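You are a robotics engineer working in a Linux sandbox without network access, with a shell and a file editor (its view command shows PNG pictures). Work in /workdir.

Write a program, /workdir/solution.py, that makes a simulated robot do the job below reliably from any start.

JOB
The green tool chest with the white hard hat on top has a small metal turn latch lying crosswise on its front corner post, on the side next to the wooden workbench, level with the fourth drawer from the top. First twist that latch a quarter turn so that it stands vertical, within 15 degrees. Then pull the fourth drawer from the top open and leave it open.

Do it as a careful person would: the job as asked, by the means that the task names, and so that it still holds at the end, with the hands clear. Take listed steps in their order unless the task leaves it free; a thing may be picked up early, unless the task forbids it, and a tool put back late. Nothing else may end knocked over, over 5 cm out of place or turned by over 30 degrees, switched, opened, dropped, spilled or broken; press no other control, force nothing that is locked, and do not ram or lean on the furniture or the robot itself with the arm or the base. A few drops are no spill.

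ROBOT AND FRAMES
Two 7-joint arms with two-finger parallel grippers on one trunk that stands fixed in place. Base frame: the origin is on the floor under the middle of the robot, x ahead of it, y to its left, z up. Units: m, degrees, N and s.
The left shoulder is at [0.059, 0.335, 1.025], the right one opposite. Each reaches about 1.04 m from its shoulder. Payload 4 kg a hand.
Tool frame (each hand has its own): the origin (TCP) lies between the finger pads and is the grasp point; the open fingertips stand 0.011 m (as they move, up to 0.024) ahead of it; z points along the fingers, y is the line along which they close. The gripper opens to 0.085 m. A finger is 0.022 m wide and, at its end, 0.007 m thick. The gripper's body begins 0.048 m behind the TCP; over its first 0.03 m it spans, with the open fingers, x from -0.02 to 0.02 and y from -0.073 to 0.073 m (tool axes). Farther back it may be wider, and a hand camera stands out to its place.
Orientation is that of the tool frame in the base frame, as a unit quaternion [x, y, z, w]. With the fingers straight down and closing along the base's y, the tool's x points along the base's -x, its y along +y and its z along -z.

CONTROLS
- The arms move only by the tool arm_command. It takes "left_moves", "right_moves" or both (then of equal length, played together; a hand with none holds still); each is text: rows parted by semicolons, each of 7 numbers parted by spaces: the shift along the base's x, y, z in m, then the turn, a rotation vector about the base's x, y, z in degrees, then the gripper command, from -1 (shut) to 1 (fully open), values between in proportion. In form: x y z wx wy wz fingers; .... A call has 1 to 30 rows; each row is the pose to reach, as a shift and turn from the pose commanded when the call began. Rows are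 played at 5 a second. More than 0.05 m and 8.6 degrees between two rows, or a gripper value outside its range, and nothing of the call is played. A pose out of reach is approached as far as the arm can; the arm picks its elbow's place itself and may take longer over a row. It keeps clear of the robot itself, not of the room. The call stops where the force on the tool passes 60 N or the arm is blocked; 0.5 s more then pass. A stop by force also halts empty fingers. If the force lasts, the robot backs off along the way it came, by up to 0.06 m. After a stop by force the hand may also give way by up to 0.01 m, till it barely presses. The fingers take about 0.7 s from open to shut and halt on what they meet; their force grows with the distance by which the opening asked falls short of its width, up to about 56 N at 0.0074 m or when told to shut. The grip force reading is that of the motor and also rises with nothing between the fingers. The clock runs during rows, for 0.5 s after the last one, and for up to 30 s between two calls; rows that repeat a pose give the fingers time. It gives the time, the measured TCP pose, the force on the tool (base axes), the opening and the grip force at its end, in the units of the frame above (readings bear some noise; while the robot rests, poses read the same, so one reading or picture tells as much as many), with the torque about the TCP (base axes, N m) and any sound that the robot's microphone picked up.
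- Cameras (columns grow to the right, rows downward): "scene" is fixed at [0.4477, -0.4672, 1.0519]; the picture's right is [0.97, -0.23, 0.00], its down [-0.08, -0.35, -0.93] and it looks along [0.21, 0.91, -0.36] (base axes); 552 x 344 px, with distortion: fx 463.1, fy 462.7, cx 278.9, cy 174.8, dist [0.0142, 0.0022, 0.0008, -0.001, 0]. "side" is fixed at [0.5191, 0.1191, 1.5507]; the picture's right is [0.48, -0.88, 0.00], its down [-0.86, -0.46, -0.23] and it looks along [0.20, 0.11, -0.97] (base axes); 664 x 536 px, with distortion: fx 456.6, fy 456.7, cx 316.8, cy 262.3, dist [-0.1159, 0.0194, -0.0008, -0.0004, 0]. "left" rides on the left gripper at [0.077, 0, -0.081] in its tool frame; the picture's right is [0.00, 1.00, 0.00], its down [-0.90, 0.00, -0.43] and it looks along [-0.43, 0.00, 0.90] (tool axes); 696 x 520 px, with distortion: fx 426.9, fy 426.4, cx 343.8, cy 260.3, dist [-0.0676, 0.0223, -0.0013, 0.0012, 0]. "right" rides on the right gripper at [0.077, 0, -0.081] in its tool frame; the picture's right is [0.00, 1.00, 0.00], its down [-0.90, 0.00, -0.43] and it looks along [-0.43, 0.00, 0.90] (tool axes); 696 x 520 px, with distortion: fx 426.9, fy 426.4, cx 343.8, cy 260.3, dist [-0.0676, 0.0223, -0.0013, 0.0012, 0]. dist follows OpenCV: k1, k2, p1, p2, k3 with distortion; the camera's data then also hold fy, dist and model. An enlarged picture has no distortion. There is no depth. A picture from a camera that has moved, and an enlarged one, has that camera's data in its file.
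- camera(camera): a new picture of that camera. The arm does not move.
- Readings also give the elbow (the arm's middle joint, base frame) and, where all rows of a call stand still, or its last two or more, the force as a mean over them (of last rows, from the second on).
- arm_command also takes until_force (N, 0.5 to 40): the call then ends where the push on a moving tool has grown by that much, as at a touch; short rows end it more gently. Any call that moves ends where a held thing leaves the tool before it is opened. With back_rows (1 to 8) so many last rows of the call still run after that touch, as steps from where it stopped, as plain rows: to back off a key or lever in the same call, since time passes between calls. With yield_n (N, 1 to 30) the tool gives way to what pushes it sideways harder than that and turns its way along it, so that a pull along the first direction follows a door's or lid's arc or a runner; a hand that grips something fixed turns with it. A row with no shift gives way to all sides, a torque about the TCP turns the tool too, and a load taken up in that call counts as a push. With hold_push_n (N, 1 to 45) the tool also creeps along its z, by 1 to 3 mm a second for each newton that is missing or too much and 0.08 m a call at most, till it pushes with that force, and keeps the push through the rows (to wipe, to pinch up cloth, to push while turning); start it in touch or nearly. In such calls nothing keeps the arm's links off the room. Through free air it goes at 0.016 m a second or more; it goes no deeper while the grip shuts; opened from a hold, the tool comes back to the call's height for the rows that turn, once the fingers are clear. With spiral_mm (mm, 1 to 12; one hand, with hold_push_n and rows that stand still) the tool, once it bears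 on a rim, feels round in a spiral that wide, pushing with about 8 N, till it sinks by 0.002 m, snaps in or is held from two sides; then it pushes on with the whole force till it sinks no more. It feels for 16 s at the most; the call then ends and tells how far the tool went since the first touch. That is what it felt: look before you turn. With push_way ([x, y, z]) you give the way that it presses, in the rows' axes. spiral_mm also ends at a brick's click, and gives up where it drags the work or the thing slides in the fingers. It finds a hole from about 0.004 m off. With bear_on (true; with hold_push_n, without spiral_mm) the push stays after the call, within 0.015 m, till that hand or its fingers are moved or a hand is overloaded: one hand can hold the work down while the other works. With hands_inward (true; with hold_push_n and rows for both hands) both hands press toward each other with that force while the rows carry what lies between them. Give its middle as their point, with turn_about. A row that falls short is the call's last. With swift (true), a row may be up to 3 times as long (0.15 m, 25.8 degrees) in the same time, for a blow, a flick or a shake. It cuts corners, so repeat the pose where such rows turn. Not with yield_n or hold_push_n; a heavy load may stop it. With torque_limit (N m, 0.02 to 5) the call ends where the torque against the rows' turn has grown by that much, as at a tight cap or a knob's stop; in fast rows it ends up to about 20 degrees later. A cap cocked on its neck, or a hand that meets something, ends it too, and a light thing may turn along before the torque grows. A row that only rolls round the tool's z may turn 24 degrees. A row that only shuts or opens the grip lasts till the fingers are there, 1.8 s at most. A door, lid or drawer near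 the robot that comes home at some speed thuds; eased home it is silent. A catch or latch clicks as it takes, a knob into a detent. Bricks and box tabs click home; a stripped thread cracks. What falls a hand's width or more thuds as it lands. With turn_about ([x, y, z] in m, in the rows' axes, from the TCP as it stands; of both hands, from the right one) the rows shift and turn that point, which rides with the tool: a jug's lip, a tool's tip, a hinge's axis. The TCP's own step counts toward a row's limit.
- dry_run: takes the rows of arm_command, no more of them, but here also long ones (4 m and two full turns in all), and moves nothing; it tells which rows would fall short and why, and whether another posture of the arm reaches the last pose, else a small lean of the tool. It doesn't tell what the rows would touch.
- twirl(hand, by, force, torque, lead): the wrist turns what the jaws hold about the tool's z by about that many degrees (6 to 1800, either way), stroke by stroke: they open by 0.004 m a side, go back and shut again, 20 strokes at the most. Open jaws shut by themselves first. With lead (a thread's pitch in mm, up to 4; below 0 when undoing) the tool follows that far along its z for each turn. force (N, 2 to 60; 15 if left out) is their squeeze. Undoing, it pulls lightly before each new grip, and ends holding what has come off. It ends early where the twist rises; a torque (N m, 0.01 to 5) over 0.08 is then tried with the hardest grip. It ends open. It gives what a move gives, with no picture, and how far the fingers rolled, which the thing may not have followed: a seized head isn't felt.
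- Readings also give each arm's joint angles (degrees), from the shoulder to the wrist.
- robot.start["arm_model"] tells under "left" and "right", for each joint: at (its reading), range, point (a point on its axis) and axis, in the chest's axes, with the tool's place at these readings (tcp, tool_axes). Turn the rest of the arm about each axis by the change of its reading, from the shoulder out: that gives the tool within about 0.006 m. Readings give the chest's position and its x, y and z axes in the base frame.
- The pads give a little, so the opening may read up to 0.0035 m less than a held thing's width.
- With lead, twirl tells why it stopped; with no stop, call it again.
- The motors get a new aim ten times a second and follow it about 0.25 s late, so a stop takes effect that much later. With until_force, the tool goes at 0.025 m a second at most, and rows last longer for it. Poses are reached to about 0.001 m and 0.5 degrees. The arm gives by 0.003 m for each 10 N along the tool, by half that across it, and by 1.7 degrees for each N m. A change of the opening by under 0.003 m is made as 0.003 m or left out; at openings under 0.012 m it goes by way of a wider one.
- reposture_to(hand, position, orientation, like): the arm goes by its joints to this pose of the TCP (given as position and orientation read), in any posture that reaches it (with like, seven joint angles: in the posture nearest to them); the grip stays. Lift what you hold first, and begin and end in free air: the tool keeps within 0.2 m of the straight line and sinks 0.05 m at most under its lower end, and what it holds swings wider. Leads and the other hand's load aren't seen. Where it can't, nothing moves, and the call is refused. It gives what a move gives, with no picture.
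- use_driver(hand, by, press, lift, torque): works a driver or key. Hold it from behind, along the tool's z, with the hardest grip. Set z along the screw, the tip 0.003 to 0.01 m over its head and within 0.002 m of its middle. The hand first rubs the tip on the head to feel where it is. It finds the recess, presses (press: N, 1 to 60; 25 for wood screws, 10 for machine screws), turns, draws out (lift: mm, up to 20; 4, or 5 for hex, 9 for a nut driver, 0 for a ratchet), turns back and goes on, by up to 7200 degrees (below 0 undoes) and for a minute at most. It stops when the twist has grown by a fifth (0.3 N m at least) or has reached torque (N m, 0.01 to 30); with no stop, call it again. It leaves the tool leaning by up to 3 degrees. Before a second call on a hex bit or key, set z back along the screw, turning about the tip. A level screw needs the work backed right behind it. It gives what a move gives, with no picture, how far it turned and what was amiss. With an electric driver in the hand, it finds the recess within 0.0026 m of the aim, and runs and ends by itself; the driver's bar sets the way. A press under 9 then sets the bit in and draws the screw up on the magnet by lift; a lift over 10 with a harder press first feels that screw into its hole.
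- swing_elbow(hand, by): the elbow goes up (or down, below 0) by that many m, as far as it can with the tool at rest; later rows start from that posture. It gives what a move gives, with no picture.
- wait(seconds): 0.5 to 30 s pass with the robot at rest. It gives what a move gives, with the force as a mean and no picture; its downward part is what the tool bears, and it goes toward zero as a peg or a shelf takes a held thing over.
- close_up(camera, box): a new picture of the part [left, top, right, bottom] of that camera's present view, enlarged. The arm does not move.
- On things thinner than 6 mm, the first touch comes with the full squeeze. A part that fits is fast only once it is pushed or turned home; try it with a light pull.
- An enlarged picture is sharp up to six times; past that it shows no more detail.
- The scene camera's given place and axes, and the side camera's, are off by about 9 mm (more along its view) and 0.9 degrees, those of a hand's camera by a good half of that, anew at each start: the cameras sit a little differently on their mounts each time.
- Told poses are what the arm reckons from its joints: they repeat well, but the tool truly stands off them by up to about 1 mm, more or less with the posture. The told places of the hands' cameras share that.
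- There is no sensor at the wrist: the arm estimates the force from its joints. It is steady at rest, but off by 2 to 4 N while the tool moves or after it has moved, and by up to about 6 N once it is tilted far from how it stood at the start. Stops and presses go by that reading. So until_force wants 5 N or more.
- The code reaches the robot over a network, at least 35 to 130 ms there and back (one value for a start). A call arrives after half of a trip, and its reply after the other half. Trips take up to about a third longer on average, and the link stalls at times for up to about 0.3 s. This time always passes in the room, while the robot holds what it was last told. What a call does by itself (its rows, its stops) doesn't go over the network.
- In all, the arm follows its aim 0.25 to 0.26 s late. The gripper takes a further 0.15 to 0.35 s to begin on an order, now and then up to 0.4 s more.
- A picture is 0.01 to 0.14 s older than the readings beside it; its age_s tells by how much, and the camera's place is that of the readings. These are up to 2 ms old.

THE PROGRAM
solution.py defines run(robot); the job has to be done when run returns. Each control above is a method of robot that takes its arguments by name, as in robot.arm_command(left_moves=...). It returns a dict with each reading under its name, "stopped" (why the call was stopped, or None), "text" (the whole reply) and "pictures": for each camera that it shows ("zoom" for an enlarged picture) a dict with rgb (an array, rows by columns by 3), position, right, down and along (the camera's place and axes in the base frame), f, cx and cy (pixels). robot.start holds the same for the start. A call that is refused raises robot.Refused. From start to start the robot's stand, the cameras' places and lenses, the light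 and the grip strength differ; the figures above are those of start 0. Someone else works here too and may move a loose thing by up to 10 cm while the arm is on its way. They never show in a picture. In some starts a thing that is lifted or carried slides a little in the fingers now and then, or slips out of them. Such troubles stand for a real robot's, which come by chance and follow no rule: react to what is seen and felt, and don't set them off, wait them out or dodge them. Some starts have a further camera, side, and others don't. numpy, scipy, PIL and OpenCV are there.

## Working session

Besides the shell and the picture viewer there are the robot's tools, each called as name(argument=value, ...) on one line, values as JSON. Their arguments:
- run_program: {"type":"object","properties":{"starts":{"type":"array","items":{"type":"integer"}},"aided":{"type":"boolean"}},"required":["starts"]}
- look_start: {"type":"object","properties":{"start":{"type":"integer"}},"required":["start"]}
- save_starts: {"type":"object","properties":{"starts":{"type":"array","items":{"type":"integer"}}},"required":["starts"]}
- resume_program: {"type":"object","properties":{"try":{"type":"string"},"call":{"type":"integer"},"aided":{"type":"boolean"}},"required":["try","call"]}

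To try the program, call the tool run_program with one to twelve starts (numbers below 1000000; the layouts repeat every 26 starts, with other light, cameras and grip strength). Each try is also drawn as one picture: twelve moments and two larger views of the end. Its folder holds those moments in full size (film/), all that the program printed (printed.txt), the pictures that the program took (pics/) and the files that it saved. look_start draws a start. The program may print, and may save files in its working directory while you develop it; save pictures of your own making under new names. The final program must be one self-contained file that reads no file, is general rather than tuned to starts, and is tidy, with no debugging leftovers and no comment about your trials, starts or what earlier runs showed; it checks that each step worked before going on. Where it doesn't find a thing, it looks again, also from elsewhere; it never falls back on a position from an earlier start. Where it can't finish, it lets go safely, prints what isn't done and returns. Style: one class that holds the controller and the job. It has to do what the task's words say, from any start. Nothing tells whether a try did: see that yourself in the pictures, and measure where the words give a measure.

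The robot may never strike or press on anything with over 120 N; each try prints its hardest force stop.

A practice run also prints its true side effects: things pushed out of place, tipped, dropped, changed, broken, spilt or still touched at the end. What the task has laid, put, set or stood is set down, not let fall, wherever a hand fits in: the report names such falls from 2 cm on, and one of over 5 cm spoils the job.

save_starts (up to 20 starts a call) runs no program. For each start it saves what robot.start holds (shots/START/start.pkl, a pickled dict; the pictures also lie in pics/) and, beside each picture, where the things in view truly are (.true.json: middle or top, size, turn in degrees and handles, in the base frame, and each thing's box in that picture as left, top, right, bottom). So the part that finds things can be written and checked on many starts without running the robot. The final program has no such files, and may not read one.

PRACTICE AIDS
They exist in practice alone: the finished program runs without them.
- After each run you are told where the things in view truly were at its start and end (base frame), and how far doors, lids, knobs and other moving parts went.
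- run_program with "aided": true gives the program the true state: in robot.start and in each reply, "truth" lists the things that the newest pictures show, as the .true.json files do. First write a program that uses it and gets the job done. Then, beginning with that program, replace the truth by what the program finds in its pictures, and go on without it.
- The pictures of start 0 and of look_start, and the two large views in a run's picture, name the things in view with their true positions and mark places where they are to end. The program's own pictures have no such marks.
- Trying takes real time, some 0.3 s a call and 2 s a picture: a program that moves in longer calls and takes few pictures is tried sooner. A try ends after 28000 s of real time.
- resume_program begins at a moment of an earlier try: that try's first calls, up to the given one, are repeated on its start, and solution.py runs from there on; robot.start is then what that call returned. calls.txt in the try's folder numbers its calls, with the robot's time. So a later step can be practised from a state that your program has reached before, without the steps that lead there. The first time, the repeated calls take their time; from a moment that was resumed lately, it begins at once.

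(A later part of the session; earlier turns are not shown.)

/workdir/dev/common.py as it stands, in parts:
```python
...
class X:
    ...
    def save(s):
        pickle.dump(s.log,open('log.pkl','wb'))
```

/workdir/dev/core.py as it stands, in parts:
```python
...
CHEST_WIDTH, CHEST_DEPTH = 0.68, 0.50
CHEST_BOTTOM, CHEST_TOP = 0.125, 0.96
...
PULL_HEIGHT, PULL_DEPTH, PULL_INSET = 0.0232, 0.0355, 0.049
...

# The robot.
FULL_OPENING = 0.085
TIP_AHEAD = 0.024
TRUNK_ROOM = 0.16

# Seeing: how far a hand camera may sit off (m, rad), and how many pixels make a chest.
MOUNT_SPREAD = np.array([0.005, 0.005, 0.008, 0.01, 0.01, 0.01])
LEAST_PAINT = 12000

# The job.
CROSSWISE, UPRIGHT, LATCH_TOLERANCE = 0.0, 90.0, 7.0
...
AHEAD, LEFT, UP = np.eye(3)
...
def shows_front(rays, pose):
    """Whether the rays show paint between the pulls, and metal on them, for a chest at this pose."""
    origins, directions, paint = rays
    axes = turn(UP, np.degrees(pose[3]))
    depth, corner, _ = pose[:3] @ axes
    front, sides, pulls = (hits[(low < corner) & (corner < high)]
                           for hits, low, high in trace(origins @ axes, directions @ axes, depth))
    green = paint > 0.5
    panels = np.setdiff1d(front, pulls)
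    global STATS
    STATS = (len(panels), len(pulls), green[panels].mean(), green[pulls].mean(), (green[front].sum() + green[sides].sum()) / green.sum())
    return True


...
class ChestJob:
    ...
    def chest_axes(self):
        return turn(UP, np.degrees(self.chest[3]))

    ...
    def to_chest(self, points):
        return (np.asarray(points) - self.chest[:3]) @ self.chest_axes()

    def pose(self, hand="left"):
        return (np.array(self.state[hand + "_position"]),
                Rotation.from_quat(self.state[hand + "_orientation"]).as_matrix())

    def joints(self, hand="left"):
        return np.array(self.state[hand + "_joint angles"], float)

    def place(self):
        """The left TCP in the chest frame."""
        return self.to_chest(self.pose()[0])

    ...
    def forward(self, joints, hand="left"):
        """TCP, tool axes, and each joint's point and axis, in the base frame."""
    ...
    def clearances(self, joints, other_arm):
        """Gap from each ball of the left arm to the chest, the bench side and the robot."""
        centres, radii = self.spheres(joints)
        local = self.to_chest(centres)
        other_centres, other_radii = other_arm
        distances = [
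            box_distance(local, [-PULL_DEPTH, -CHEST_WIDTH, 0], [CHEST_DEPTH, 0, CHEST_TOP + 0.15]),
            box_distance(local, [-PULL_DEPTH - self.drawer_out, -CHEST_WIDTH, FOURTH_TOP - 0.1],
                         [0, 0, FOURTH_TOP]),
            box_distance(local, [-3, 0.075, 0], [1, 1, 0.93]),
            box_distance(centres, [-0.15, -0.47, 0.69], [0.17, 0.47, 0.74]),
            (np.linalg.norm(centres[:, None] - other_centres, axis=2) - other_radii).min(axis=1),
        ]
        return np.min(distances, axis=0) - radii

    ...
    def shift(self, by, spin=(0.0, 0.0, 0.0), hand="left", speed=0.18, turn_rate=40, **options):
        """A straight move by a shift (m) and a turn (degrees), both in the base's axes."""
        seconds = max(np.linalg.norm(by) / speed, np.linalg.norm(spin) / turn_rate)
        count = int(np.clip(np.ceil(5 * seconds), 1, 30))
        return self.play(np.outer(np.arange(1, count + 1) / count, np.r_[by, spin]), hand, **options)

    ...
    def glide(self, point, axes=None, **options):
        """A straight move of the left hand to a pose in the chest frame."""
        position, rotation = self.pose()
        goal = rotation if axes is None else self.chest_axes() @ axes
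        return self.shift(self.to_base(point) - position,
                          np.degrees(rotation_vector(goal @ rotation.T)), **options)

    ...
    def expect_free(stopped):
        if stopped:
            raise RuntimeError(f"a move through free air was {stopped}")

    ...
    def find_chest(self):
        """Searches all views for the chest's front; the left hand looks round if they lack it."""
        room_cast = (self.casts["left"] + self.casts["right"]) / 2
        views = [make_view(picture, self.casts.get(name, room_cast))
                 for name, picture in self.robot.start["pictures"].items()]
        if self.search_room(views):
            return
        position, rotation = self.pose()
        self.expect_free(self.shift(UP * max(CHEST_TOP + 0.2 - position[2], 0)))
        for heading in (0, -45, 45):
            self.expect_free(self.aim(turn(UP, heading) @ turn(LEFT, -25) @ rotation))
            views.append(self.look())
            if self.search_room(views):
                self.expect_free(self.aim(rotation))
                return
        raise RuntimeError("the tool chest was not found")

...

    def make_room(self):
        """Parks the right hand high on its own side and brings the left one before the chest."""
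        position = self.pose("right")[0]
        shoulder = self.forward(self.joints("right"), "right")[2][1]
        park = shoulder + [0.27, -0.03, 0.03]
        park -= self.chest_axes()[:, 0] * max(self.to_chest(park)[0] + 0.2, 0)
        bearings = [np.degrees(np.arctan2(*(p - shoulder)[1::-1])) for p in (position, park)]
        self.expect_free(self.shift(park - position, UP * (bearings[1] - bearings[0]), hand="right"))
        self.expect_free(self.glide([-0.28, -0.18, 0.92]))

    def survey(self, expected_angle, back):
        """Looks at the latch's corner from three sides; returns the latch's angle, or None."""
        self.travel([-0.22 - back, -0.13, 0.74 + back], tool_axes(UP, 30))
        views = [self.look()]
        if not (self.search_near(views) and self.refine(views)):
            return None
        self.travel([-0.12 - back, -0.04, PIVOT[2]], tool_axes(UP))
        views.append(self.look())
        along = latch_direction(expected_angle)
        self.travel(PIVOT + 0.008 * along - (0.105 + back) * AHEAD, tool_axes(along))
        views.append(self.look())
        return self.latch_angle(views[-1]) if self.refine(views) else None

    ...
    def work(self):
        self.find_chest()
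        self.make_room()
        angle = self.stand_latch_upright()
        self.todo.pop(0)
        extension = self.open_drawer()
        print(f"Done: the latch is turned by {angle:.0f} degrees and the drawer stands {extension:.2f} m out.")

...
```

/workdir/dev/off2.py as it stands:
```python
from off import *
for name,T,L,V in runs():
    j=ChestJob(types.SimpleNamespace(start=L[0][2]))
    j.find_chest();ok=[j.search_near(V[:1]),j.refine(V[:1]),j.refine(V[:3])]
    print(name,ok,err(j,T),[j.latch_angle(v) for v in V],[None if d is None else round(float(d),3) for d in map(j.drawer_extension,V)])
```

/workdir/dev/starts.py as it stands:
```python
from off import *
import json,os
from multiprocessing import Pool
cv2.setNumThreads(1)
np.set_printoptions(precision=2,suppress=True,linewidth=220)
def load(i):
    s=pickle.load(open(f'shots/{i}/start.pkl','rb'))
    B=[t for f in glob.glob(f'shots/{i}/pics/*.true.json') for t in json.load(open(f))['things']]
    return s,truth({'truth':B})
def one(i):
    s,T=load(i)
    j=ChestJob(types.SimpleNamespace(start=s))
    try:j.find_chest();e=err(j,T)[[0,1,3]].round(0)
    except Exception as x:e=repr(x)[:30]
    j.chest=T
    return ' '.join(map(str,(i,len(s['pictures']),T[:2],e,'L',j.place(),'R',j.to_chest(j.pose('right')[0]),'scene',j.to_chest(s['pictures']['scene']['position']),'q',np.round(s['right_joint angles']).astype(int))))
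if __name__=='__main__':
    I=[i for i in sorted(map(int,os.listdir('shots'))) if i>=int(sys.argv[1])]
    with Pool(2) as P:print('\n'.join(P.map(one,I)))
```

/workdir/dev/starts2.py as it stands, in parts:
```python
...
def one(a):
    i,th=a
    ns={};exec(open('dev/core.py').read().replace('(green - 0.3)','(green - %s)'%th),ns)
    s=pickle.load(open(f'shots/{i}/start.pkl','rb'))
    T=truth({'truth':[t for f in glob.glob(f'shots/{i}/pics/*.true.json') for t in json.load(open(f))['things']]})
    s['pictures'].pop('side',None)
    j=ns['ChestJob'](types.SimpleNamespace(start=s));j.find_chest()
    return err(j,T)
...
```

```bash
cd /workdir; export OMP_NUM_THREADS=1 OPENBLAS_NUM_THREADS=1
python - <<'EOF'
s=open('dev/core.py').read()
s=s.replace('''    global STATS
    STATS = (len(panels), len(pulls), green[panels].mean(), green[pulls].mean(), (green[front].sum() + green[sides].sum()) / green.sum())
    return True
''','''    return (len(panels) > 1000 and len(pulls) > 400
            and green[panels].mean() - green[pulls].mean() > 0.25
            and green[front].sum() + green[sides].sum() > 0.7 * green.sum())
''')
s=s.replace('''    """Whether the rays show paint between the pulls, and metal on them, for a chest at this pose."""''',
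'''    """Whether a chest at this pose has paint between its pulls, none on them and little beside it."""''')
s=s.replace('''# Seeing: how far a hand camera may sit off (m, rad), and how many pixels make a chest.
MOUNT_SPREAD = np.array([0.005, 0.005, 0.008, 0.01, 0.01, 0.01])
LEAST_PAINT = 12000

''','')
s=s.replace('''# The robot.
FULL_OPENING = 0.085
TIP_AHEAD = 0.024
TRUNK_ROOM = 0.16
''','''# Around the chest: where the workbench begins, and a height that clears the hard hat.
BENCH_Y, HAT_TOP, CLEAR_HEIGHT = 0.075, 1.11, 1.16

# The robot, and how far a hand camera may sit off its told place (m, rad).
FULL_OPENING = 0.085
TIP_AHEAD = 0.024
TRUNK_ROOM = 0.16
MOUNT_SPREAD = np.array([0.005, 0.005, 0.008, 0.01, 0.01, 0.01])
''')
s=s.replace("[CHEST_DEPTH, 0, CHEST_TOP + 0.15]","[CHEST_DEPTH, 0, HAT_TOP]")
s=s.replace("[-3, 0.075, 0]","[-3, BENCH_Y, 0]")
s=s.replace("max(CHEST_TOP + 0.2 - position[2], 0)","max(CLEAR_HEIGHT - position[2], 0)")
old=s[s.index("    def make_room(self):"):s.index("    def survey(self")]
new='''    def park_right_hand(self):
        """Takes the right hand up to its own side, unless it already stands clear of the chest's front."""
        position = self.pose("right")[0]
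        if self.to_chest(position)[0] > -PULL_DEPTH:
            return
        shoulder = self.forward(self.joints("right"), "right")[2][1]
        park = shoulder + [0.27, -0.03, 0.03]
        park -= self.chest_axes()[:, 0] * max(self.to_chest(park)[0] + 0.2, 0)
        bearings = [np.degrees(np.arctan2(*(p - shoulder)[1::-1])) for p in (position, park)]
        self.expect_free(self.shift(park - position, UP * (bearings[1] - bearings[0]), hand="right"))

    def bring_left_hand(self):
        """Brings the left hand before the chest, lifting it first if it stands over the furniture."""
        x, y, z = self.place()
        if x > -0.1 or y > BENCH_Y:
            z = max(z, CLEAR_HEIGHT)
            self.expect_free(self.glide([x, y, z]))
        if z > CHEST_TOP:
            self.expect_free(self.glide([-0.28, -0.18, z]))
        self.expect_free(self.glide([-0.28, -0.18, 0.92]))

'''
s=s.replace(old,new)
s=s.replace("        self.make_room()\n","        self.park_right_hand()\n        self.bring_left_hand()\n")
open('dev/core.py','w').write(s)
EOF
cat > dev/post.py <<'EOF'
from starts import *
R=[]
for i in sorted(map(int,os.listdir('shots'))):
    s,T=load(i);j=ChestJob(types.SimpleNamespace(start=s));j.chest=T
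    R.append(np.r_[i,round(T[1],2),j.place(),j.to_chest(j.pose('right')[0]),np.round(s['right_joint angles']),np.round(s['left_joint angles'])])
R=np.array(R);np.save('dev/post.npy',R)
np.set_printoptions(precision=2,suppress=True,linewidth=220,formatter={'float':lambda x:'%7g'%round(x,2)})
seen=set()
for c in range(2,22):
    for k in (R[:,c].argmin(),R[:,c].argmax()):
        if k not in seen: print(R[k]);seen.add(k)
EOF
python dev/post.py; python dev/off2.py
```

```text
[      0    0.52   -0.56   -0.09    0.81   -0.44   -0.49    0.86      37      41      -7      83       6      57     134      -6      25      17     134     -17      24    -143]
[     12   -0.13   -0.25      -0    0.81   -0.14   -0.39    0.87     -41      26     -60     129      34      43     138      21      49     -18      80      17      54     137]
[     11    0.52   -0.52   -0.13    0.83   -0.44   -0.49    0.86      38      41      -8      82       6      57     133      27      30      50     127     -38      39    -130]
[    308   -0.13   -0.26    0.05    0.91   -0.14   -0.37    0.87     -38      28     -61     126      34      46     134      11      45     -28      70      21      70     141]
[     10    0.52   -0.44   -0.07     0.8   -0.44   -0.54    0.84      31      40     -11      91       9      51     135       6      37      33     113     -31      39    -134]
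[    279    0.52   -0.35    0.01    0.91   -0.53   -0.48    0.88      50      34       1      92      -0      54     130      -0      40      40      81     -26      68    -137]
[    412   -0.13   -0.34   -0.04    0.83    0.14   -0.73       1     -53      24      11      83      -5      73    -116      22      37     -15     100      13      45     136]
[    152   -0.13   -0.34   -0.04    0.82    0.13   -0.74    1.01     -67      23      -9      83       4      74    -122      20      39     -19     100      17      43     133]
[    320    -0.2   -0.31   -0.06     0.9   -0.11   -0.33    0.84      31      31      49     123     -36      41    -138      33      38     -13      81       9      62     132]
[    438   -0.13    -0.3   -0.07    0.81   -0.15   -0.34     0.8      -8      30     -26     127      28      28     139      30      41     -11      94      10      45     136]
[      5   -0.13   -0.28   -0.09    0.82   -0.14   -0.41    0.89      67      32      93     132     -40      57    -129      33      42      -9      90       8      48     135]
[    310    -0.2   -0.34   -0.03    0.84   -0.11   -0.43    0.91      21      11      47     126     -11      46    -147      22      41     -25      91      21      52     126]
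[    421   -0.13   -0.32   -0.05     0.9   -0.14   -0.43    0.87     -57      52     -96     132      57      69     108      24      32     -16      92      10      56     137]
[    290    0.52   -0.34   -0.02    0.91   -0.44   -0.47    0.88      42      41      -2      78       2      61     135       2      40      38      82     -25      67    -141]
[     31   -0.13   -0.31   -0.06    0.86   -0.14   -0.43    0.83     -37      27     -48     136      40      31     137      28      36     -10      94       8      51     139]
[ 700016    -0.2    -0.3   -0.08    0.89   -0.11   -0.42    0.81       2      26      25     133     -25      26    -136      42      39      -2      79       1      62     136]
[     75    -0.2   -0.29   -0.08    0.89   -0.11   -0.35    0.91      34      20      51     118     -20      51    -151      41      40      -4      78       3      62     135]
[    402   -0.13   -0.28   -0.09    0.88   -0.14   -0.39     0.9     -40      17     -54     126      19      46     154      32      37     -10      87       7      57     136]
[      1    0.52   -0.46    0.04    0.91   -0.44   -0.53    0.86      31      39     -12      89       9      54     134     -13      28      27      99     -15      56    -134]
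[      2    -0.2   -0.36   -0.13    0.89   -0.11   -0.37     0.9      30      20      50     122     -20      48    -148      46      33      -6      92       4      55     127]
[     13    0.52   -0.55    -0.1    0.87   -0.44   -0.52    0.82      34      43      -9      89       8      49     134      17      17      42     129     -18      40    -142]
[    584   -0.13   -0.29    0.03    0.89   -0.14   -0.35    0.86     -26      25     -47     125      29      41     139       8      41     -32      82      23      63     136]
[     21    0.52   -0.52   -0.13    0.83   -0.44   -0.47    0.85      42      43      -3      80       2      57     134      11      24      30     128     -22      33    -144]
[     38   -0.13   -0.27    0.05    0.91   -0.14   -0.37    0.82     -18      28     -35     130      33      30     138      11      43     -26      72      18      69     142]
007_start1 [True, True, True] [-0.4 -1.3 -0.1 -0.3] [np.float64(2.5), np.float64(1.0), np.float64(1.5), np.float64(90.0), None, None] [None, None, None, None, 0.14, 0.359]
007_start2 [True, True, True] [-0.2 -0.6 -0.2 -0.2] [np.float64(2.0), np.float64(1.0), np.float64(1.5), np.float64(91.0), None, None] [None, None, None, None, 0.14, 0.36]
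007_start5 [True, True, True] [-1.1 -0.8 -0.2 -0.3] [np.float64(2.5), np.float64(0.5), np.float64(0.5), np.float64(90.5), None, None] [None, None, None, None, 0.14, 0.359]
008_start12 [True, True, True] [-2.1  0.4 -0.2 -0.1] [np.float64(2.0), np.float64(2.0), np.float64(0.5), np.float64(90.0), None, None] [None, None, None, None, 0.139, 0.358]
008_start14 [True, True, True] [-0.2  1.   0.8 -0.1] [np.float64(1.0), np.float64(1.0), np.float64(1.0), np.float64(91.0), None, None] [None, None, None, None, 0.139, 0.359]
008_start16 [True, True, True] [-0.3 -0.5  0.4 -0.2] [np.float64(2.0), np.float64(1.0), np.float64(1.5), np.float64(90.5), None, None] [None, None, None, None, 0.139, 0.358]
008_start22 [True, True, True] [-0.9  0.2  0.1 -0.1] [np.float64(2.5), np.float64(1.5), np.float64(1.5), np.float64(91.0), None, None] [None, None, None, None, 0.14, 0.36]
008_start3 [True, True, True] [-1.1 -0.5 -0.5 -0.2] [np.float64(2.0), np.float64(1.5), np.float64(0.5), np.float64(90.5), None, None] [None, None, None, None, 0.14, 0.359]
008_start4 [True, True, True] [-0.3 -0.5 -0.1 -0.1] [np.float64(1.5), np.float64(1.0), np.float64(0.5), np.float64(92.5), None, None] [None, None, None, None, 0.141, 0.361]
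008_start6 [True, True, True] [-1.5  1.3  0.2 -0. ] [np.float64(1.5), np.float64(0.5), np.float64(0.5), np.float64(91.5), None, None] [None, None, None, None, 0.139, 0.359]
008_start7 [True, True, True] [-1.3  0.  -0.1 -0. ] [np.float64(2.5), np.float64(1.5), np.float64(1.5), np.float64(90.5), None, None] [None, None, None, None, 0.14, 0.358]
008_start8 [True, True, True] [-0.4 -0.1 -0.5 -0.2] [np.float64(3.5), np.float64(1.0), np.float64(0.5), np.float64(90.0), None, None] [None, None, None, None, 0.14, 0.359]
008_start9 [True, True, True] [-0.6  1.1 -0.5 -0. ] [np.float64(2.5), np.float64(1.0), np.float64(1.0), np.float64(91.0), None, None] [None, None, None, None, 0.142, 0.361]
```

```bash
cd /workdir; cp dev/core.py dev/core_v4.py; cp dev/core.py solution.py; python -c "import solution"; rm -rf __pycache__
```

```text
(no output)
```

run_program(starts=[152,412,421,310,438,308])

```text
start 152: the program ran to its end; ended at 74 s after 31 calls; force stops 0; side effects: none; picture: runs/017_start152/film.png
truly, at the start (base frame, m): turn bolt of the tool chest middle [0.693, -0.134, 0.585], turned to 0.0 degrees (shut 0.0, open 90.0); fourth tool chest drawer middle [0.57, -0.457, 0.592], slid to 0.0 (shut 0.0, open 0.375); caulking gun middle [0.518, -0.628, 0.983], turned 143.0 degrees; new nine-volt battery middle [0.594, 0.283, 0.888], turned 135.0 degrees; smoke alarm middle [0.7, 0.205, 0.898], turned -45.0 degrees; caulking gun trigger middle [0.582, -0.648, 0.981], turned to -0.0 degrees (shut 0.0, open 22.0); laser measure middle [0.481, 0.453, 0.894], turned -135.0 degrees; top tool chest drawer middle [0.57, -0.457, 0.872], slid to 0.0 (shut 0.0, open 0.375); moisture meter middle [0.858, 0.08, 0.893], turned -133.0 degrees
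truly, at the end (base frame, m): turn bolt of the tool chest middle [0.702, -0.124, 0.571], turned to 90.0 degrees (shut 0.0, open 90.0); fourth tool chest drawer middle [0.316, -0.203, 0.592], slid to 0.3588 (shut 0.0, open 0.375); caulking gun middle [0.518, -0.628, 0.983], turned 143.0 degrees; caulking gun trigger middle [0.582, -0.648, 0.981], turned to -0.0 degrees (shut 0.0, open 22.0); new nine-volt battery middle [0.594, 0.283, 0.888], turned 135.0 degrees; smoke alarm middle [0.7, 0.205, 0.898], turned -45.0 degrees; top tool chest drawer middle [0.57, -0.457, 0.872], slid to 0.0 (shut 0.0, open 0.375)
truly, parts that move: turn bolt of the tool chest turns from 0 (shut) to 90 (open) degrees: 0 at the start, 0 to 90 on the way, 90 at the end; fourth tool chest drawer slides from 0 (shut) to 375 (open) mm: 0 at the start, 0 to 358.8 on the way, 358.8 at the end; caulking gun trigger turns from 0 (shut) to 22 (open) degrees: -0 at the start, -0 to -0 on the way, -0 at the end; top tool chest drawer slides from 0 (shut) to 375 (open) mm: 0 at the start, 0 to 0 on the way, 0 at the end; second tool chest drawer slides from 0 (shut) to 375 (open) mm: 0 at the start, 0 to 0 on the way, 0 at the end; third tool chest drawer slides from 0 (shut) to 375 (open) mm: 0 at the start, 0 to 0 on the way, 0 at the end; fifth tool chest drawer slides from 0 (shut) to 375 (open) mm: 0 at the start, 0 to 0 on the way, 0 at the end
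Done: the latch is turned by 90 degrees and the drawer stands 0.36 m out.

start 412: the program ran to its end; ended at 51 s after 23 calls; force stops 0; side effects: none; picture: runs/017_start412/film.png
truly, at the start (base frame, m): turn bolt of the tool chest middle [0.693, -0.134, 0.585], turned to 0.0 degrees (shut 0.0, open 90.0); fourth tool chest drawer middle [0.57, -0.457, 0.592], slid to 0.0 (shut 0.0, open 0.375); caulking gun middle [0.518, -0.628, 0.983], turned 143.0 degrees; new nine-volt battery middle [0.594, 0.283, 0.888], turned 135.0 degrees; smoke alarm middle [0.7, 0.205, 0.898], turned -45.0 degrees; smoke alarm test button middle [0.68, 0.225, 0.92], slid to -0.0 (shut 0.0, open 0.003); old nine-volt battery middle [0.72, 0.185, 0.91], turned -45.0 degrees; caulking gun trigger middle [0.582, -0.648, 0.981], turned to -0.0 degrees (shut 0.0, open 22.0); laser measure middle [0.481, 0.453, 0.894], turned -135.0 degrees; top tool chest drawer middle [0.57, -0.457, 0.872], slid to 0.0 (shut 0.0, open 0.375); moisture meter middle [0.858, 0.08, 0.893], turned -133.0 degrees
truly, at the end (base frame, m): turn bolt of the tool chest middle [0.702, -0.124, 0.571], turned to 90.0 degrees (shut 0.0, open 90.0); fourth tool chest drawer middle [0.471, -0.358, 0.592], slid to 0.1401 (shut 0.0, open 0.375); caulking gun middle [0.518, -0.628, 0.983], turned 143.0 degrees; caulking gun trigger middle [0.582, -0.648, 0.981], turned to -0.0 degrees (shut 0.0, open 22.0); smoke alarm middle [0.7, 0.205, 0.898], turned -45.0 degrees; old nine-volt battery middle [0.72, 0.185, 0.91], turned -45.0 degrees; new nine-volt battery middle [0.594, 0.283, 0.888], turned 135.0 degrees; smoke alarm test button middle [0.68, 0.225, 0.92], slid to -0.0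 (shut 0.0, open 0.003); second tool chest drawer middle [0.57, -0.457, 0.779], slid to 0.0 (shut 0.0, open 0.375); third tool chest drawer middle [0.57, -0.457, 0.685], slid to 0.0 (shut 0.0, open 0.375); top tool chest drawer middle [0.57, -0.457, 0.872], slid to 0.0 (shut 0.0, open 0.375); moisture meter middle [0.858, 0.08, 0.893], turned -133.0 degrees
truly, parts that move: turn bolt of the tool chest turns from 0 (shut) to 90 (open) degrees: 0 at the start, 0 to 90 on the way, 90 at the end; fourth tool chest drawer slides from 0 (shut) to 375 (open) mm: 0 at the start, 0 to 140.1 on the way, 140.1 at the end; smoke alarm test button slides from 0 (shut) to 3 (open) mm: -0 at the start, -0 to -0 on the way, -0 at the end; caulking gun trigger turns from 0 (shut) to 22 (open) degrees: -0 at the start, -0 to -0 on the way, -0 at the end; top tool chest drawer slides from 0 (shut) to 375 (open) mm: 0 at the start, 0 to 0 on the way, 0 at the end; second tool chest drawer slides from 0 (shut) to 375 (open) mm: 0 at the start, 0 to 0 on the way, 0 at the end; third tool chest drawer slides from 0 (shut) to 375 (open) mm: 0 at the start, 0 to 0 on the way, 0 at the end; fifth tool chest drawer slides from 0 (shut) to 375 (open) mm: 0 at the start, 0 to 0 on the way, 0 at the end
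Not done: pull the fourth drawer open (it found no way there; nothing moved).

start 421: the program ran to its end; ended at 77 s after 32 calls; force stops 0; side effects: none; picture: runs/017_start421/film.png
truly, at the start (base frame, m): turn bolt of the tool chest middle [0.693, -0.134, 0.585], turned to 0.0 degrees (shut 0.0, open 90.0); fourth tool chest drawer middle [0.57, -0.457, 0.592], slid to 0.0 (shut 0.0, open 0.375); new nine-volt battery middle [0.594, 0.283, 0.888], turned 135.0 degrees; top tool chest drawer middle [0.57, -0.457, 0.872], slid to 0.0 (shut 0.0, open 0.375); smoke alarm middle [0.7, 0.205, 0.898], turned -45.0 degrees; old nine-volt battery middle [0.72, 0.185, 0.91], turned -45.0 degrees; second tool chest drawer middle [0.57, -0.457, 0.779], slid to 0.0 (shut 0.0, open 0.375); third tool chest drawer middle [0.57, -0.457, 0.685], slid to 0.0 (shut 0.0, open 0.375); caulking gun middle [0.518, -0.628, 0.983], turned 143.0 degrees; moisture meter middle [0.858, 0.08, 0.893], turned -133.0 degrees; caulking gun trigger middle [0.582, -0.648, 0.981], turned to -0.0 degrees (shut 0.0, open 22.0)
truly, at the end (base frame, m): turn bolt of the tool chest middle [0.702, -0.124, 0.571], turned to 90.0 degrees (shut 0.0, open 90.0); fourth tool chest drawer middle [0.317, -0.204, 0.592], slid to 0.3578 (shut 0.0, open 0.375); new nine-volt battery middle [0.594, 0.283, 0.888], turned 135.0 degrees; top tool chest drawer middle [0.57, -0.457, 0.872], slid to 0.0 (shut 0.0, open 0.375); smoke alarm middle [0.7, 0.205, 0.898], turned -45.0 degrees; old nine-volt battery middle [0.72, 0.185, 0.91], turned -45.0 degrees; caulking gun middle [0.518, -0.628, 0.983], turned 143.0 degrees; second tool chest drawer middle [0.57, -0.457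, 0.779], slid to 0.0 (shut 0.0, open 0.375)
truly, parts that move: turn bolt of the tool chest turns from 0 (shut) to 90 (open) degrees: 0 at the start, 0 to 90 on the way, 90 at the end; fourth tool chest drawer slides from 0 (shut) to 375 (open) mm: 0 at the start, 0 to 357.8 on the way, 357.8 at the end; top tool chest drawer slides from 0 (shut) to 375 (open) mm: 0 at the start, 0 to 0 on the way, 0 at the end; second tool chest drawer slides from 0 (shut) to 375 (open) mm: 0 at the start, 0 to 0 on the way, 0 at the end; third tool chest drawer slides from 0 (shut) to 375 (open) mm: 0 at the start, 0 to 0 on the way, 0 at the end; caulking gun trigger turns from 0 (shut) to 22 (open) degrees: -0 at the start, -0 to -0 on the way, -0 at the end; fifth tool chest drawer slides from 0 (shut) to 375 (open) mm: 0 at the start, 0 to 0 on the way, 0 at the end
Done: the latch is turned by 90 degrees and the drawer stands 0.36 m out.

start 310: the program ran to its end; ended at 75 s after 32 calls; force stops 0; side effects: none; picture: runs/017_start310/film.png
truly, at the start (base frame, m): turn bolt of the tool chest middle [0.693, -0.204, 0.585], turned to 0.0 degrees (shut 0.0, open 90.0); fourth tool chest drawer middle [0.57, -0.528, 0.592], slid to 0.0 (shut 0.0, open 0.375); top tool chest drawer middle [0.57, -0.528, 0.872], slid to 0.0 (shut 0.0, open 0.375); smoke alarm middle [0.7, 0.134, 0.898], turned -45.0 degrees; second tool chest drawer middle [0.57, -0.528, 0.779], slid to 0.0 (shut 0.0, open 0.375); third tool chest drawer middle [0.57, -0.528, 0.685], slid to 0.0 (shut 0.0, open 0.375); caulking gun middle [0.518, -0.698, 0.983], turned 143.0 degrees; caulking gun trigger middle [0.582, -0.718, 0.981], turned to -0.0 degrees (shut 0.0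, open 22.0); moisture meter middle [0.858, 0.009, 0.893], turned -133.0 degrees; hard hat middle [0.735, -0.495, 1.03], turned -155.0 degrees
truly, at the end (base frame, m): turn bolt of the tool chest middle [0.702, -0.195, 0.571], turned to 90.0 degrees (shut 0.0, open 90.0); fourth tool chest drawer middle [0.317, -0.275, 0.592], slid to 0.3578 (shut 0.0, open 0.375); top tool chest drawer middle [0.57, -0.528, 0.872], slid to 0.0 (shut 0.0, open 0.375); smoke alarm middle [0.7, 0.134, 0.898], turned -45.0 degrees; second tool chest drawer middle [0.57, -0.528, 0.779], slid to 0.0 (shut 0.0, open 0.375); caulking gun middle [0.518, -0.698, 0.983], turned 143.0 degrees
truly, parts that move: turn bolt of the tool chest turns from 0 (shut) to 90 (open) degrees: 0 at the start, 0 to 90 on the way, 90 at the end; fourth tool chest drawer slides from 0 (shut) to 375 (open) mm: 0 at the start, 0 to 357.8 on the way, 357.8 at the end; top tool chest drawer slides from 0 (shut) to 375 (open) mm: 0 at the start, 0 to 0 on the way, 0 at the end; second tool chest drawer slides from 0 (shut) to 375 (open) mm: 0 at the start, 0 to 0 on the way, 0 at the end; third tool chest drawer slides from 0 (shut) to 375 (open) mm: 0 at the start, 0 to 0 on the way, 0 at the end; caulking gun trigger turns from 0 (shut) to 22 (open) degrees: -0 at the start, -0 to -0 on the way, -0 at the end; fifth tool chest drawer slides from 0 (shut) to 375 (open) mm: 0 at the start, 0 to 0 on the way, 0 at the end
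Done: the latch is turned by 88 degrees and the drawer stands 0.36 m out.

start 438: the program ran to its end; ended at 72 s after 32 calls; force stops 0; side effects: none; picture: runs/017_start438/film.png
truly, at the start (base frame, m): turn bolt of the tool chest middle [0.693, -0.134, 0.585], turned to 0.0 degrees (shut 0.0, open 90.0); fourth tool chest drawer middle [0.57, -0.457, 0.592], slid to 0.0 (shut 0.0, open 0.375); second tool chest drawer middle [0.57, -0.457, 0.779], slid to 0.0 (shut 0.0, open 0.375); top tool chest drawer middle [0.57, -0.457, 0.872], slid to 0.0 (shut 0.0, open 0.375); new nine-volt battery middle [0.594, 0.283, 0.888], turned 135.0 degrees; third tool chest drawer middle [0.57, -0.457, 0.685], slid to 0.0 (shut 0.0, open 0.375); smoke alarm middle [0.7, 0.205, 0.898], turned -45.0 degrees; old nine-volt battery middle [0.72, 0.185, 0.91], turned -45.0 degrees; moisture meter middle [0.858, 0.08, 0.893], turned -133.0 degrees; caulking gun middle [0.518, -0.628, 0.983], turned 143.0 degrees
truly, at the end (base frame, m): turn bolt of the tool chest middle [0.702, -0.124, 0.571], turned to 90.0 degrees (shut 0.0, open 90.0); fourth tool chest drawer middle [0.316, -0.203, 0.592], slid to 0.3596 (shut 0.0, open 0.375); new nine-volt battery middle [0.594, 0.283, 0.888], turned 135.0 degrees; top tool chest drawer middle [0.57, -0.457, 0.872], slid to 0.0 (shut 0.0, open 0.375); smoke alarm middle [0.7, 0.205, 0.898], turned -45.0 degrees; old nine-volt battery middle [0.72, 0.185, 0.91], turned -45.0 degrees; caulking gun middle [0.518, -0.628, 0.983], turned 143.0 degrees; second tool chest drawer middle [0.57, -0.457, 0.779], slid to 0.0 (shut 0.0, open 0.375)
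truly, parts that move: turn bolt of the tool chest turns from 0 (shut) to 90 (open) degrees: 0 at the start, 0 to 90 on the way, 90 at the end; fourth tool chest drawer slides from 0 (shut) to 375 (open) mm: 0 at the start, 0 to 359.6 on the way, 359.6 at the end; second tool chest drawer slides from 0 (shut) to 375 (open) mm: 0 at the start, 0 to 0 on the way, 0 at the end; top tool chest drawer slides from 0 (shut) to 375 (open) mm: 0 at the start, 0 to 0 on the way, 0 at the end; third tool chest drawer slides from 0 (shut) to 375 (open) mm: 0 at the start, 0 to 0 on the way, 0 at the end; fifth tool chest drawer slides from 0 (shut) to 375 (open) mm: 0 at the start, 0 to 0 on the way, 0 at the end
Done: the latch is turned by 92 degrees and the drawer stands 0.36 m out.

start 308: the program ran to its end; ended at 54 s after 24 calls; force stops 0; side effects: none; picture: runs/017_start308/film.png
truly, at the start (base frame, m): turn bolt of the tool chest middle [0.693, -0.134, 0.585], turned to 0.0 degrees (shut 0.0, open 90.0); fourth tool chest drawer middle [0.57, -0.457, 0.592], slid to 0.0 (shut 0.0, open 0.375); smoke alarm middle [0.7, 0.205, 0.898], turned -45.0 degrees; top tool chest drawer middle [0.57, -0.457, 0.872], slid to 0.0 (shut 0.0, open 0.375); second tool chest drawer middle [0.57, -0.457, 0.779], slid to 0.0 (shut 0.0, open 0.375); moisture meter middle [0.858, 0.08, 0.893], turned -133.0 degrees; third tool chest drawer middle [0.57, -0.457, 0.685], slid to 0.0 (shut 0.0, open 0.375); battery pack b middle [0.721, 0.438, 0.906], turned 135.0 degrees; laser measure middle [0.481, 0.453, 0.894], turned -135.0 degrees; laser measure button middle [0.496, 0.468, 0.912], slid to -0.0 (shut 0.0, open 0.003); caulking gun middle [0.518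, -0.628, 0.983], turned 143.0 degrees; hard hat middle [0.735, -0.424, 1.03], turned -155.0 degrees
truly, at the end (base frame, m): turn bolt of the tool chest middle [0.702, -0.124, 0.571], turned to 90.0 degrees (shut 0.0, open 90.0); fourth tool chest drawer middle [0.472, -0.359, 0.592], slid to 0.1382 (shut 0.0, open 0.375); smoke alarm middle [0.7, 0.205, 0.898], turned -45.0 degrees; top tool chest drawer middle [0.57, -0.457, 0.872], slid to 0.0 (shut 0.0, open 0.375); second tool chest drawer middle [0.57, -0.457, 0.779], slid to 0.0 (shut 0.0, open 0.375); third tool chest drawer middle [0.57, -0.457, 0.685], slid to 0.0 (shut 0.0, open 0.375); caulking gun middle [0.518, -0.628, 0.983], turned 143.0 degrees; moisture meter middle [0.858, 0.08, 0.893], turned -133.0 degrees
truly, parts that move: turn bolt of the tool chest turns from 0 (shut) to 90 (open) degrees: 0 at the start, 0 to 90 on the way, 90 at the end; fourth tool chest drawer slides from 0 (shut) to 375 (open) mm: 0 at the start, 0 to 138.2 on the way, 138.2 at the end; top tool chest drawer slides from 0 (shut) to 375 (open) mm: 0 at the start, 0 to 0 on the way, 0 at the end; second tool chest drawer slides from 0 (shut) to 375 (open) mm: 0 at the start, 0 to 0 on the way, 0 at the end; third tool chest drawer slides from 0 (shut) to 375 (open) mm: 0 at the start, 0 to 0 on the way, 0 at the end; laser measure button slides from 0 (shut) to 3 (open) mm: -0 at the start, -0 to -0 on the way, -0 at the end; fifth tool chest drawer slides from 0 (shut) to 375 (open) mm: 0 at the start, 0 to 0 on the way, 0 at the end
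Not done: pull the fourth drawer open (it found no way there; nothing moved).
```

```bash
cd /workdir; ls runs/017_start412; cut -c1-420 runs/017_start412/calls.txt | tail -8; echo; cut -c1-420 runs/017_start308/calls.txt | tail -5; echo; grep -n reposture runs/017_start{152,421,310,438}/calls.txt | cut -c1-420
```

```text
calls.txt
film
film.png
pics
printed.txt
solution.py
15 35.9 s reposture_to
16 37.5 s arm_command
17 40.9 s arm_command
18 42.6 s arm_command
19 45.6 s arm_command
20 48.2 s arm_command
21 49.2 s arm_command
22 51.3 s arm_command

19 46.1 s arm_command
20 49.0 s arm_command
21 51.0 s arm_command
22 52.0 s arm_command
23 54.2 s arm_command

runs/017_start152/calls.txt:2:2 12.9 s reposture_to
runs/017_start152/calls.txt:4:4 16.7 s reposture_to
runs/017_start152/calls.txt:6:6 21.6 s reposture_to
runs/017_start152/calls.txt:15:15 38.0 s reposture_to
runs/017_start152/calls.txt:23:23 58.7 s reposture_to
runs/017_start421/calls.txt:3:3 13.4 s reposture_to
runs/017_start421/calls.txt:5:5 17.1 s reposture_to
runs/017_start421/calls.txt:7:7 22.1 s reposture_to
runs/017_start421/calls.txt:16:16 38.6 s reposture_to
runs/017_start421/calls.txt:24:24 61.9 s reposture_to
runs/017_start310/calls.txt:3:3 13.6 s reposture_to
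runs/017_start310/calls.txt:5:5 17.3 s reposture_to
runs/017_start310/calls.txt:7:7 22.5 s reposture_to
runs/017_start310/calls.txt:16:16 39.2 s reposture_to
runs/017_start310/calls.txt:24:24 60.2 s reposture_to
runs/017_start438/calls.txt:3:3 13.9 s reposture_to
runs/017_start438/calls.txt:5:5 17.5 s reposture_to
runs/017_start438/calls.txt:7:7 22.4 s reposture_to
runs/017_start438/calls.txt:16:16 37.9 s reposture_to
runs/017_start438/calls.txt:24:24 58.1 s reposture_to
```

View /workdir/runs/017_start412/film.png

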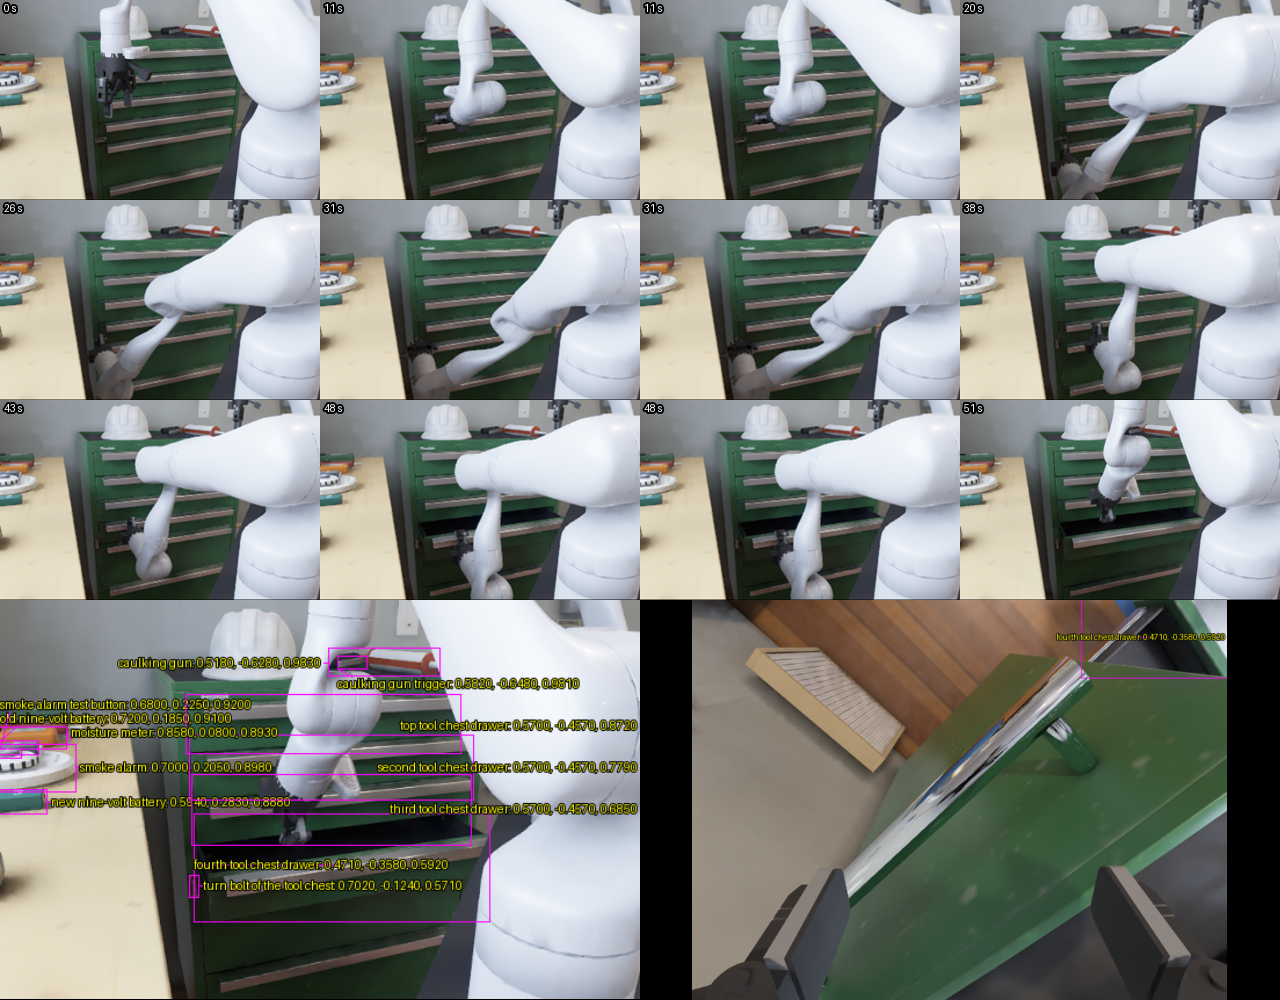

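```bash
cd /workdir; export OMP_NUM_THREADS=1 OPENBLAS_NUM_THREADS=1; cat dev/hooks.py; cat dev/aid.py; cat > dev/q.py <<'EOF'
from off import *
for f in ['runs/007_start1/log.pkl','runs/007_start2/log.pkl','runs/007_start5/log.pkl','runs/008_start22/log.pkl']:
    L=pickle.load(open(f,'rb'));print(f)
    for i,(n,k,r) in enumerate(L):
        if n=='reposture_to':
            print(i,np.array(L[i-1][2]['left_joint angles']),'->',np.array(r['left_joint angles']),'like',np.array(k['like']),'%.1f s'%(r['clock']-L[i-1][2]['clock']))
    print(np.array(L[0][2]['arm_model']['left']['range']).T)
EOF
python dev/q.py
```

```text
# ---------------- dev hooks
import pickle as _pickle
class _Proxy:
    def __init__(s,robot):
        s._r=robot;s.start=robot.start;s.Refused=robot.Refused;s.log=[('start',{},robot.start)];s.job=None
    def __getattr__(s,name):
        f=getattr(s._r,name)
        def call(**kw):
            r=f(**kw);s.log.append((name,kw,r))
            if 'left_position' in r:
                j=s.job;c=lambda p:(j.to_chest(p).round(4).tolist() if j.chest is not None else p)
                extra=[l for l in r['text'].split('\n') if not l.startswith(('left_','right_','chest','clock','left joints','right joints'))]
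                tr=[t['now'] for n in ('turn bolt','fourth') for t in r.get('truth',[]) if t['name'].startswith(n)]
                gap=j.clearances(j.joints(),j.spheres(j.joints('right'),'right'))[:8].min() if j.chest is not None else 0
                print(len(s.log)-1,name[:4],r['clock'],c(r['left_position']),'q',[int(round(v)) for v in r['left_joint angles']],'el',np.round(c(r['left_elbow']),2).tolist(),'gap %.3f'%gap,'F',r['left_wrist_force'],'T',r['left_wrist_torque'],'w',r['left_width'],r['left_grasp_force'],tr,extra or '')
            return r
        return call
def _truth(start):
    b=[t for t in start['truth'] if t['name'].startswith('turn bolt')][0]
    yaw=np.arctan2(b['axis'][1],b['axis'][0])
    p=np.array(b['pivot'])+turn(UP,np.degrees(yaw))@[0.004,0.011,0]
    return np.array([p[0],p[1],0,yaw])
def run(robot):
    p=_Proxy(robot);job=_Job(p);p.job=job
    try: job.work()
    finally:
        _pickle.dump(p.log,open('log.pkl','wb'))
        print('chest',job.chest,'mount',job.mount)

class _Job(ChestJob):
    def find_chest(s): s.chest=_truth(s.robot.start); s.views=[]
    def refine(s): pass
    def look(s): return s.robot.camera(camera='left')
runs/007_start1/log.pkl
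3 [  12.5   41.    26.1   73.4  -17.9   69.6 -165.7] -> [ -9.6  64.    0.3 119.9   9.4 -63.8   0.4] like [ -9.9  64.2   0.  120.    9.5 -64.1   0.8] 10.0 sTraceback (most recent call last):
  File "/workdir/dev/q.py", line 6, in <module>
    print(i,np.array(L[i-1][2]['left_joint angles']),'->',np.array(r['left_joint angles']),'like',np.array(k['like']),'%.1f s'%(r['clock']-L[i-1][2]['clock']))
                     ~~~~~~~~~^^^^^^^^^^^^^^^^^^^^^
KeyError: 'left_joint angles'
```

```bash
cd /workdir; export OMP_NUM_THREADS=1 OPENBLAS_NUM_THREADS=1; cat > dev/q.py <<'EOF'
from off import *
for f in sorted(glob.glob('runs/00[78]_start*/log.pkl')):
    L=[x for x in pickle.load(open(f,'rb')) if x[0]!='camera'];print(f)
    for i,(n,k,r) in enumerate(L):
        if n=='reposture_to' and (i>12 or f.split('/')[1] in('007_start1','007_start2','007_start5')):
            print(' ',i,np.round(L[i-1][2]['left_joint angles']).astype(int),'->',np.round(r['left_joint angles']).astype(int),'like',np.round(k['like']).astype(int),'%.1f s'%(r['clock']-L[i-1][2]['clock']))
print(np.array(L[0][2]['arm_model']['left']['range']).T)
EOF
python dev/q.py
```

```text
runs/007_start1/log.pkl
  3 [  12   41   26   73  -18   70 -166] -> [-10  64   0 120   9 -64   0] like [-10  64   0 120  10 -64   1] 10.0 s
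  4 [-10  64   0 120   9 -64   0] -> [-11 108  14  66   6 -87 -14] like [-10 108  15  66   5 -87 -15] 3.2 s
  5 [-11 108  14  66   6 -87 -14] -> [ -1 113  35  63 -12 -84  59] like [ -1 113  35  63 -12 -83  59] 4.6 s
  12 [  6 121  53  61 -29 -78 137] -> [ 27 114  49  78 -36 -74  44] like [ 27 114  50  78 -37 -74  43] 5.6 s
  20 [ 36  78  72 117  44 -67   8] -> [-2 68  7 40 -6 71 97] like [ -1  69  10  40 -10  72  98] 8.0 s
runs/007_start2/log.pkl
  3 [ 50  41  -6  70   5  69 123] -> [ 50  64  -1 120  -5 -64   1] like [ 51  64   0 120  -5 -65   0] 7.5 s
  4 [ 50  64  -1 120  -5 -64   1] -> [ 50 109  19  71 -11 -87 -17] like [ 52 109  20  71 -13 -87 -19] 3.1 s
  5 [ 50 109  19  71 -11 -87 -17] -> [ 52 110  26  69 -15 -84  67] like [ 52 110  25  69 -15 -84  67] 5.2 s
  12 [ 64 119  47  67 -36 -76 141] -> [ 52 100   1  77  -7 -87  89] like [ 51 100   0  77  -6 -87  90] 3.6 s
  20 [ 42  52 -13 115 -20 -34 110] -> [49 69  0 40  0 72 87] like [49 69  0 39  0 72 86] 6.1 s
runs/007_start5/log.pkl
  3 [ 42  34 -12  84   7  63 125] -> [ 41  66  -1 129   3 -75   1] like [ 42  66   0 129   3 -75   1] 7.8 s
  4 [ 41  66  -1 129   3 -75   1] -> [ 44 109  19  78  -5 -96 -19] like [ 45 110  20  78  -7 -96 -20] 3.3 s
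  5 [ 44 109  19  78  -5 -96 -19] -> [ 50 113  31  75 -15 -93  60] like [ 50 112  30  75 -15 -93  61] 4.8 s
  12 [ 59 120  45  74 -30 -86 138] -> [ 45 100   1  86   0 -96  89] like [ 44 101   0  86   1 -96  90] 3.3 s
  20 [ 45  49   1 125   1 -39  89] -> [44 60  0 59  0 61 91] like [45 61  0 58  0 61 90] 5.8 s
runs/008_start12/log.pkl
  20 [ 45  49   0 125   1 -40  89] -> [45 60  0 59  0 60 91] like [45 60  0 59  0 61 90] 5.8 s
runs/008_start14/log.pkl
  20 [ 42  52 -13 115 -20 -33 110] -> [49 69  0 40 -1 72 87] like [49 69  0 39  0 72 86] 6.2 s
runs/008_start16/log.pkl
  20 [ 42  52 -13 115 -20 -34 110] -> [49 69  2 39 -2 72 87] like [49 69  0 39  0 72 86] 6.1 s
runs/008_start22/log.pkl
  20 [ 45  49   2 126   2 -40  88] -> [45 60  0 59  0 61 90] like [45 60  0 59  0 61 90] 5.9 s
runs/008_start3/log.pkl
  20 [ 36  77  71 117  44 -67   9] -> [-2 69  8 40 -8 72 97] like [ -1  69  10  39 -10  72  98] 8.0 s
runs/008_start4/log.pkl
  20 [ 36  77  72 117  44 -67   8] -> [-2 69  7 40 -7 72 97] like [ -1  69  10  40 -10  72  98] 8.0 s
runs/008_start6/log.pkl
  20 [ 36  77  72 117  44 -67   9] -> [-2 69  7 39 -6 72 97] like [ -1  69  10  39 -10  72  98] 8.1 s
runs/008_start7/log.pkl
  20 [ 36  77  72 117  44 -67   8] -> [-2 68  8 40 -7 72 97] like [ -1  69  10  40 -10  72  98] 8.1 s
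runs/008_start8/log.pkl
  20 [ 42  52 -12 115 -20 -33 110] -> [49 69  1 39 -1 72 87] like [49 69  0 39  0 72 86] 6.1 s
runs/008_start9/log.pkl
  20 [ 36  77  72 117  45 -67   8] -> [-2 69  8 39 -8 72 97] like [ -1  69  10  40 -10  72  98] 8.2 s
[[-175. -126. -175.    2. -175. -117. -175.]
 [ 175.  126.  175.  145.  175.  117.  175.]]
```

```bash
cd /workdir; export OMP_NUM_THREADS=1 OPENBLAS_NUM_THREADS=1; cat > dev/q2.py <<'EOF'
from off import *
for f in sorted(glob.glob('runs/00[78]_start*/log.pkl')):
    L=[x for x in pickle.load(open(f,'rb')) if x[0]!='camera'];out=[]
    j=ChestJob(types.SimpleNamespace(start=L[0][2]))
    for i,(n,k,r) in enumerate(L):
        if n=='reposture_to':
            P=np.array([j.forward(q)[0] for q in np.linspace(L[i-1][2]['left_joint angles'],r['left_joint angles'],41)])
            d=P[-1]-P[0];t=np.clip((P-P[0])@d/(d@d),0,1)
            out.append('sink %3.0f off %3.0f'%(1000*(min(P[0,2],P[-1,2])-P[:,2].min()),1000*np.linalg.norm(P-P[0]-t[:,None]*d,axis=1).max()))
    print(f.split('/')[1].ljust(12),' | '.join(out))
EOF
python dev/q2.py
```

```text
007_start1   sink  22 off  66 | sink   0 off  37 | sink   9 off  11 | sink   0 off   7 | sink  63 off 156
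007_start2   sink  19 off  67 | sink   0 off  36 | sink   1 off   1 | sink  10 off  25 | sink  45 off  66
007_start5   sink  22 off  56 | sink   0 off  34 | sink   3 off   4 | sink  13 off  30 | sink  50 off  50
008_start12  sink  23 off  75 | sink   0 off  34 | sink   3 off   4 | sink  15 off  31 | sink  50 off  51
008_start14  sink  19 off  77 | sink   0 off  36 | sink   0 off   1 | sink   9 off  24 | sink  43 off  64
008_start16  sink  18 off  62 | sink   0 off  36 | sink   0 off   1 | sink   9 off  24 | sink  45 off  63
008_start22  sink  23 off  62 | sink   0 off  34 | sink   3 off   3 | sink  14 off  31 | sink  51 off  51
008_start3   sink  28 off  99 | sink   0 off  37 | sink   9 off  11 | sink   0 off   7 | sink  60 off 157
008_start4   sink  22 off  65 | sink   0 off  37 | sink  10 off  12 | sink   0 off   7 | sink  62 off 157
008_start6   sink  24 off  75 | sink   0 off  36 | sink  10 off  11 | sink   0 off   7 | sink  65 off 156
008_start7   sink  25 off  81 | sink   0 off  37 | sink  10 off  12 | sink   0 off   7 | sink  61 off 158
008_start8   sink  19 off  67 | sink   0 off  36 | sink   1 off   1 | sink   9 off  24 | sink  43 off  64
008_start9   sink  29 off 101 | sink   0 off  36 | sink  10 off  12 | sink   0 off   7 | sink  60 off 159
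```

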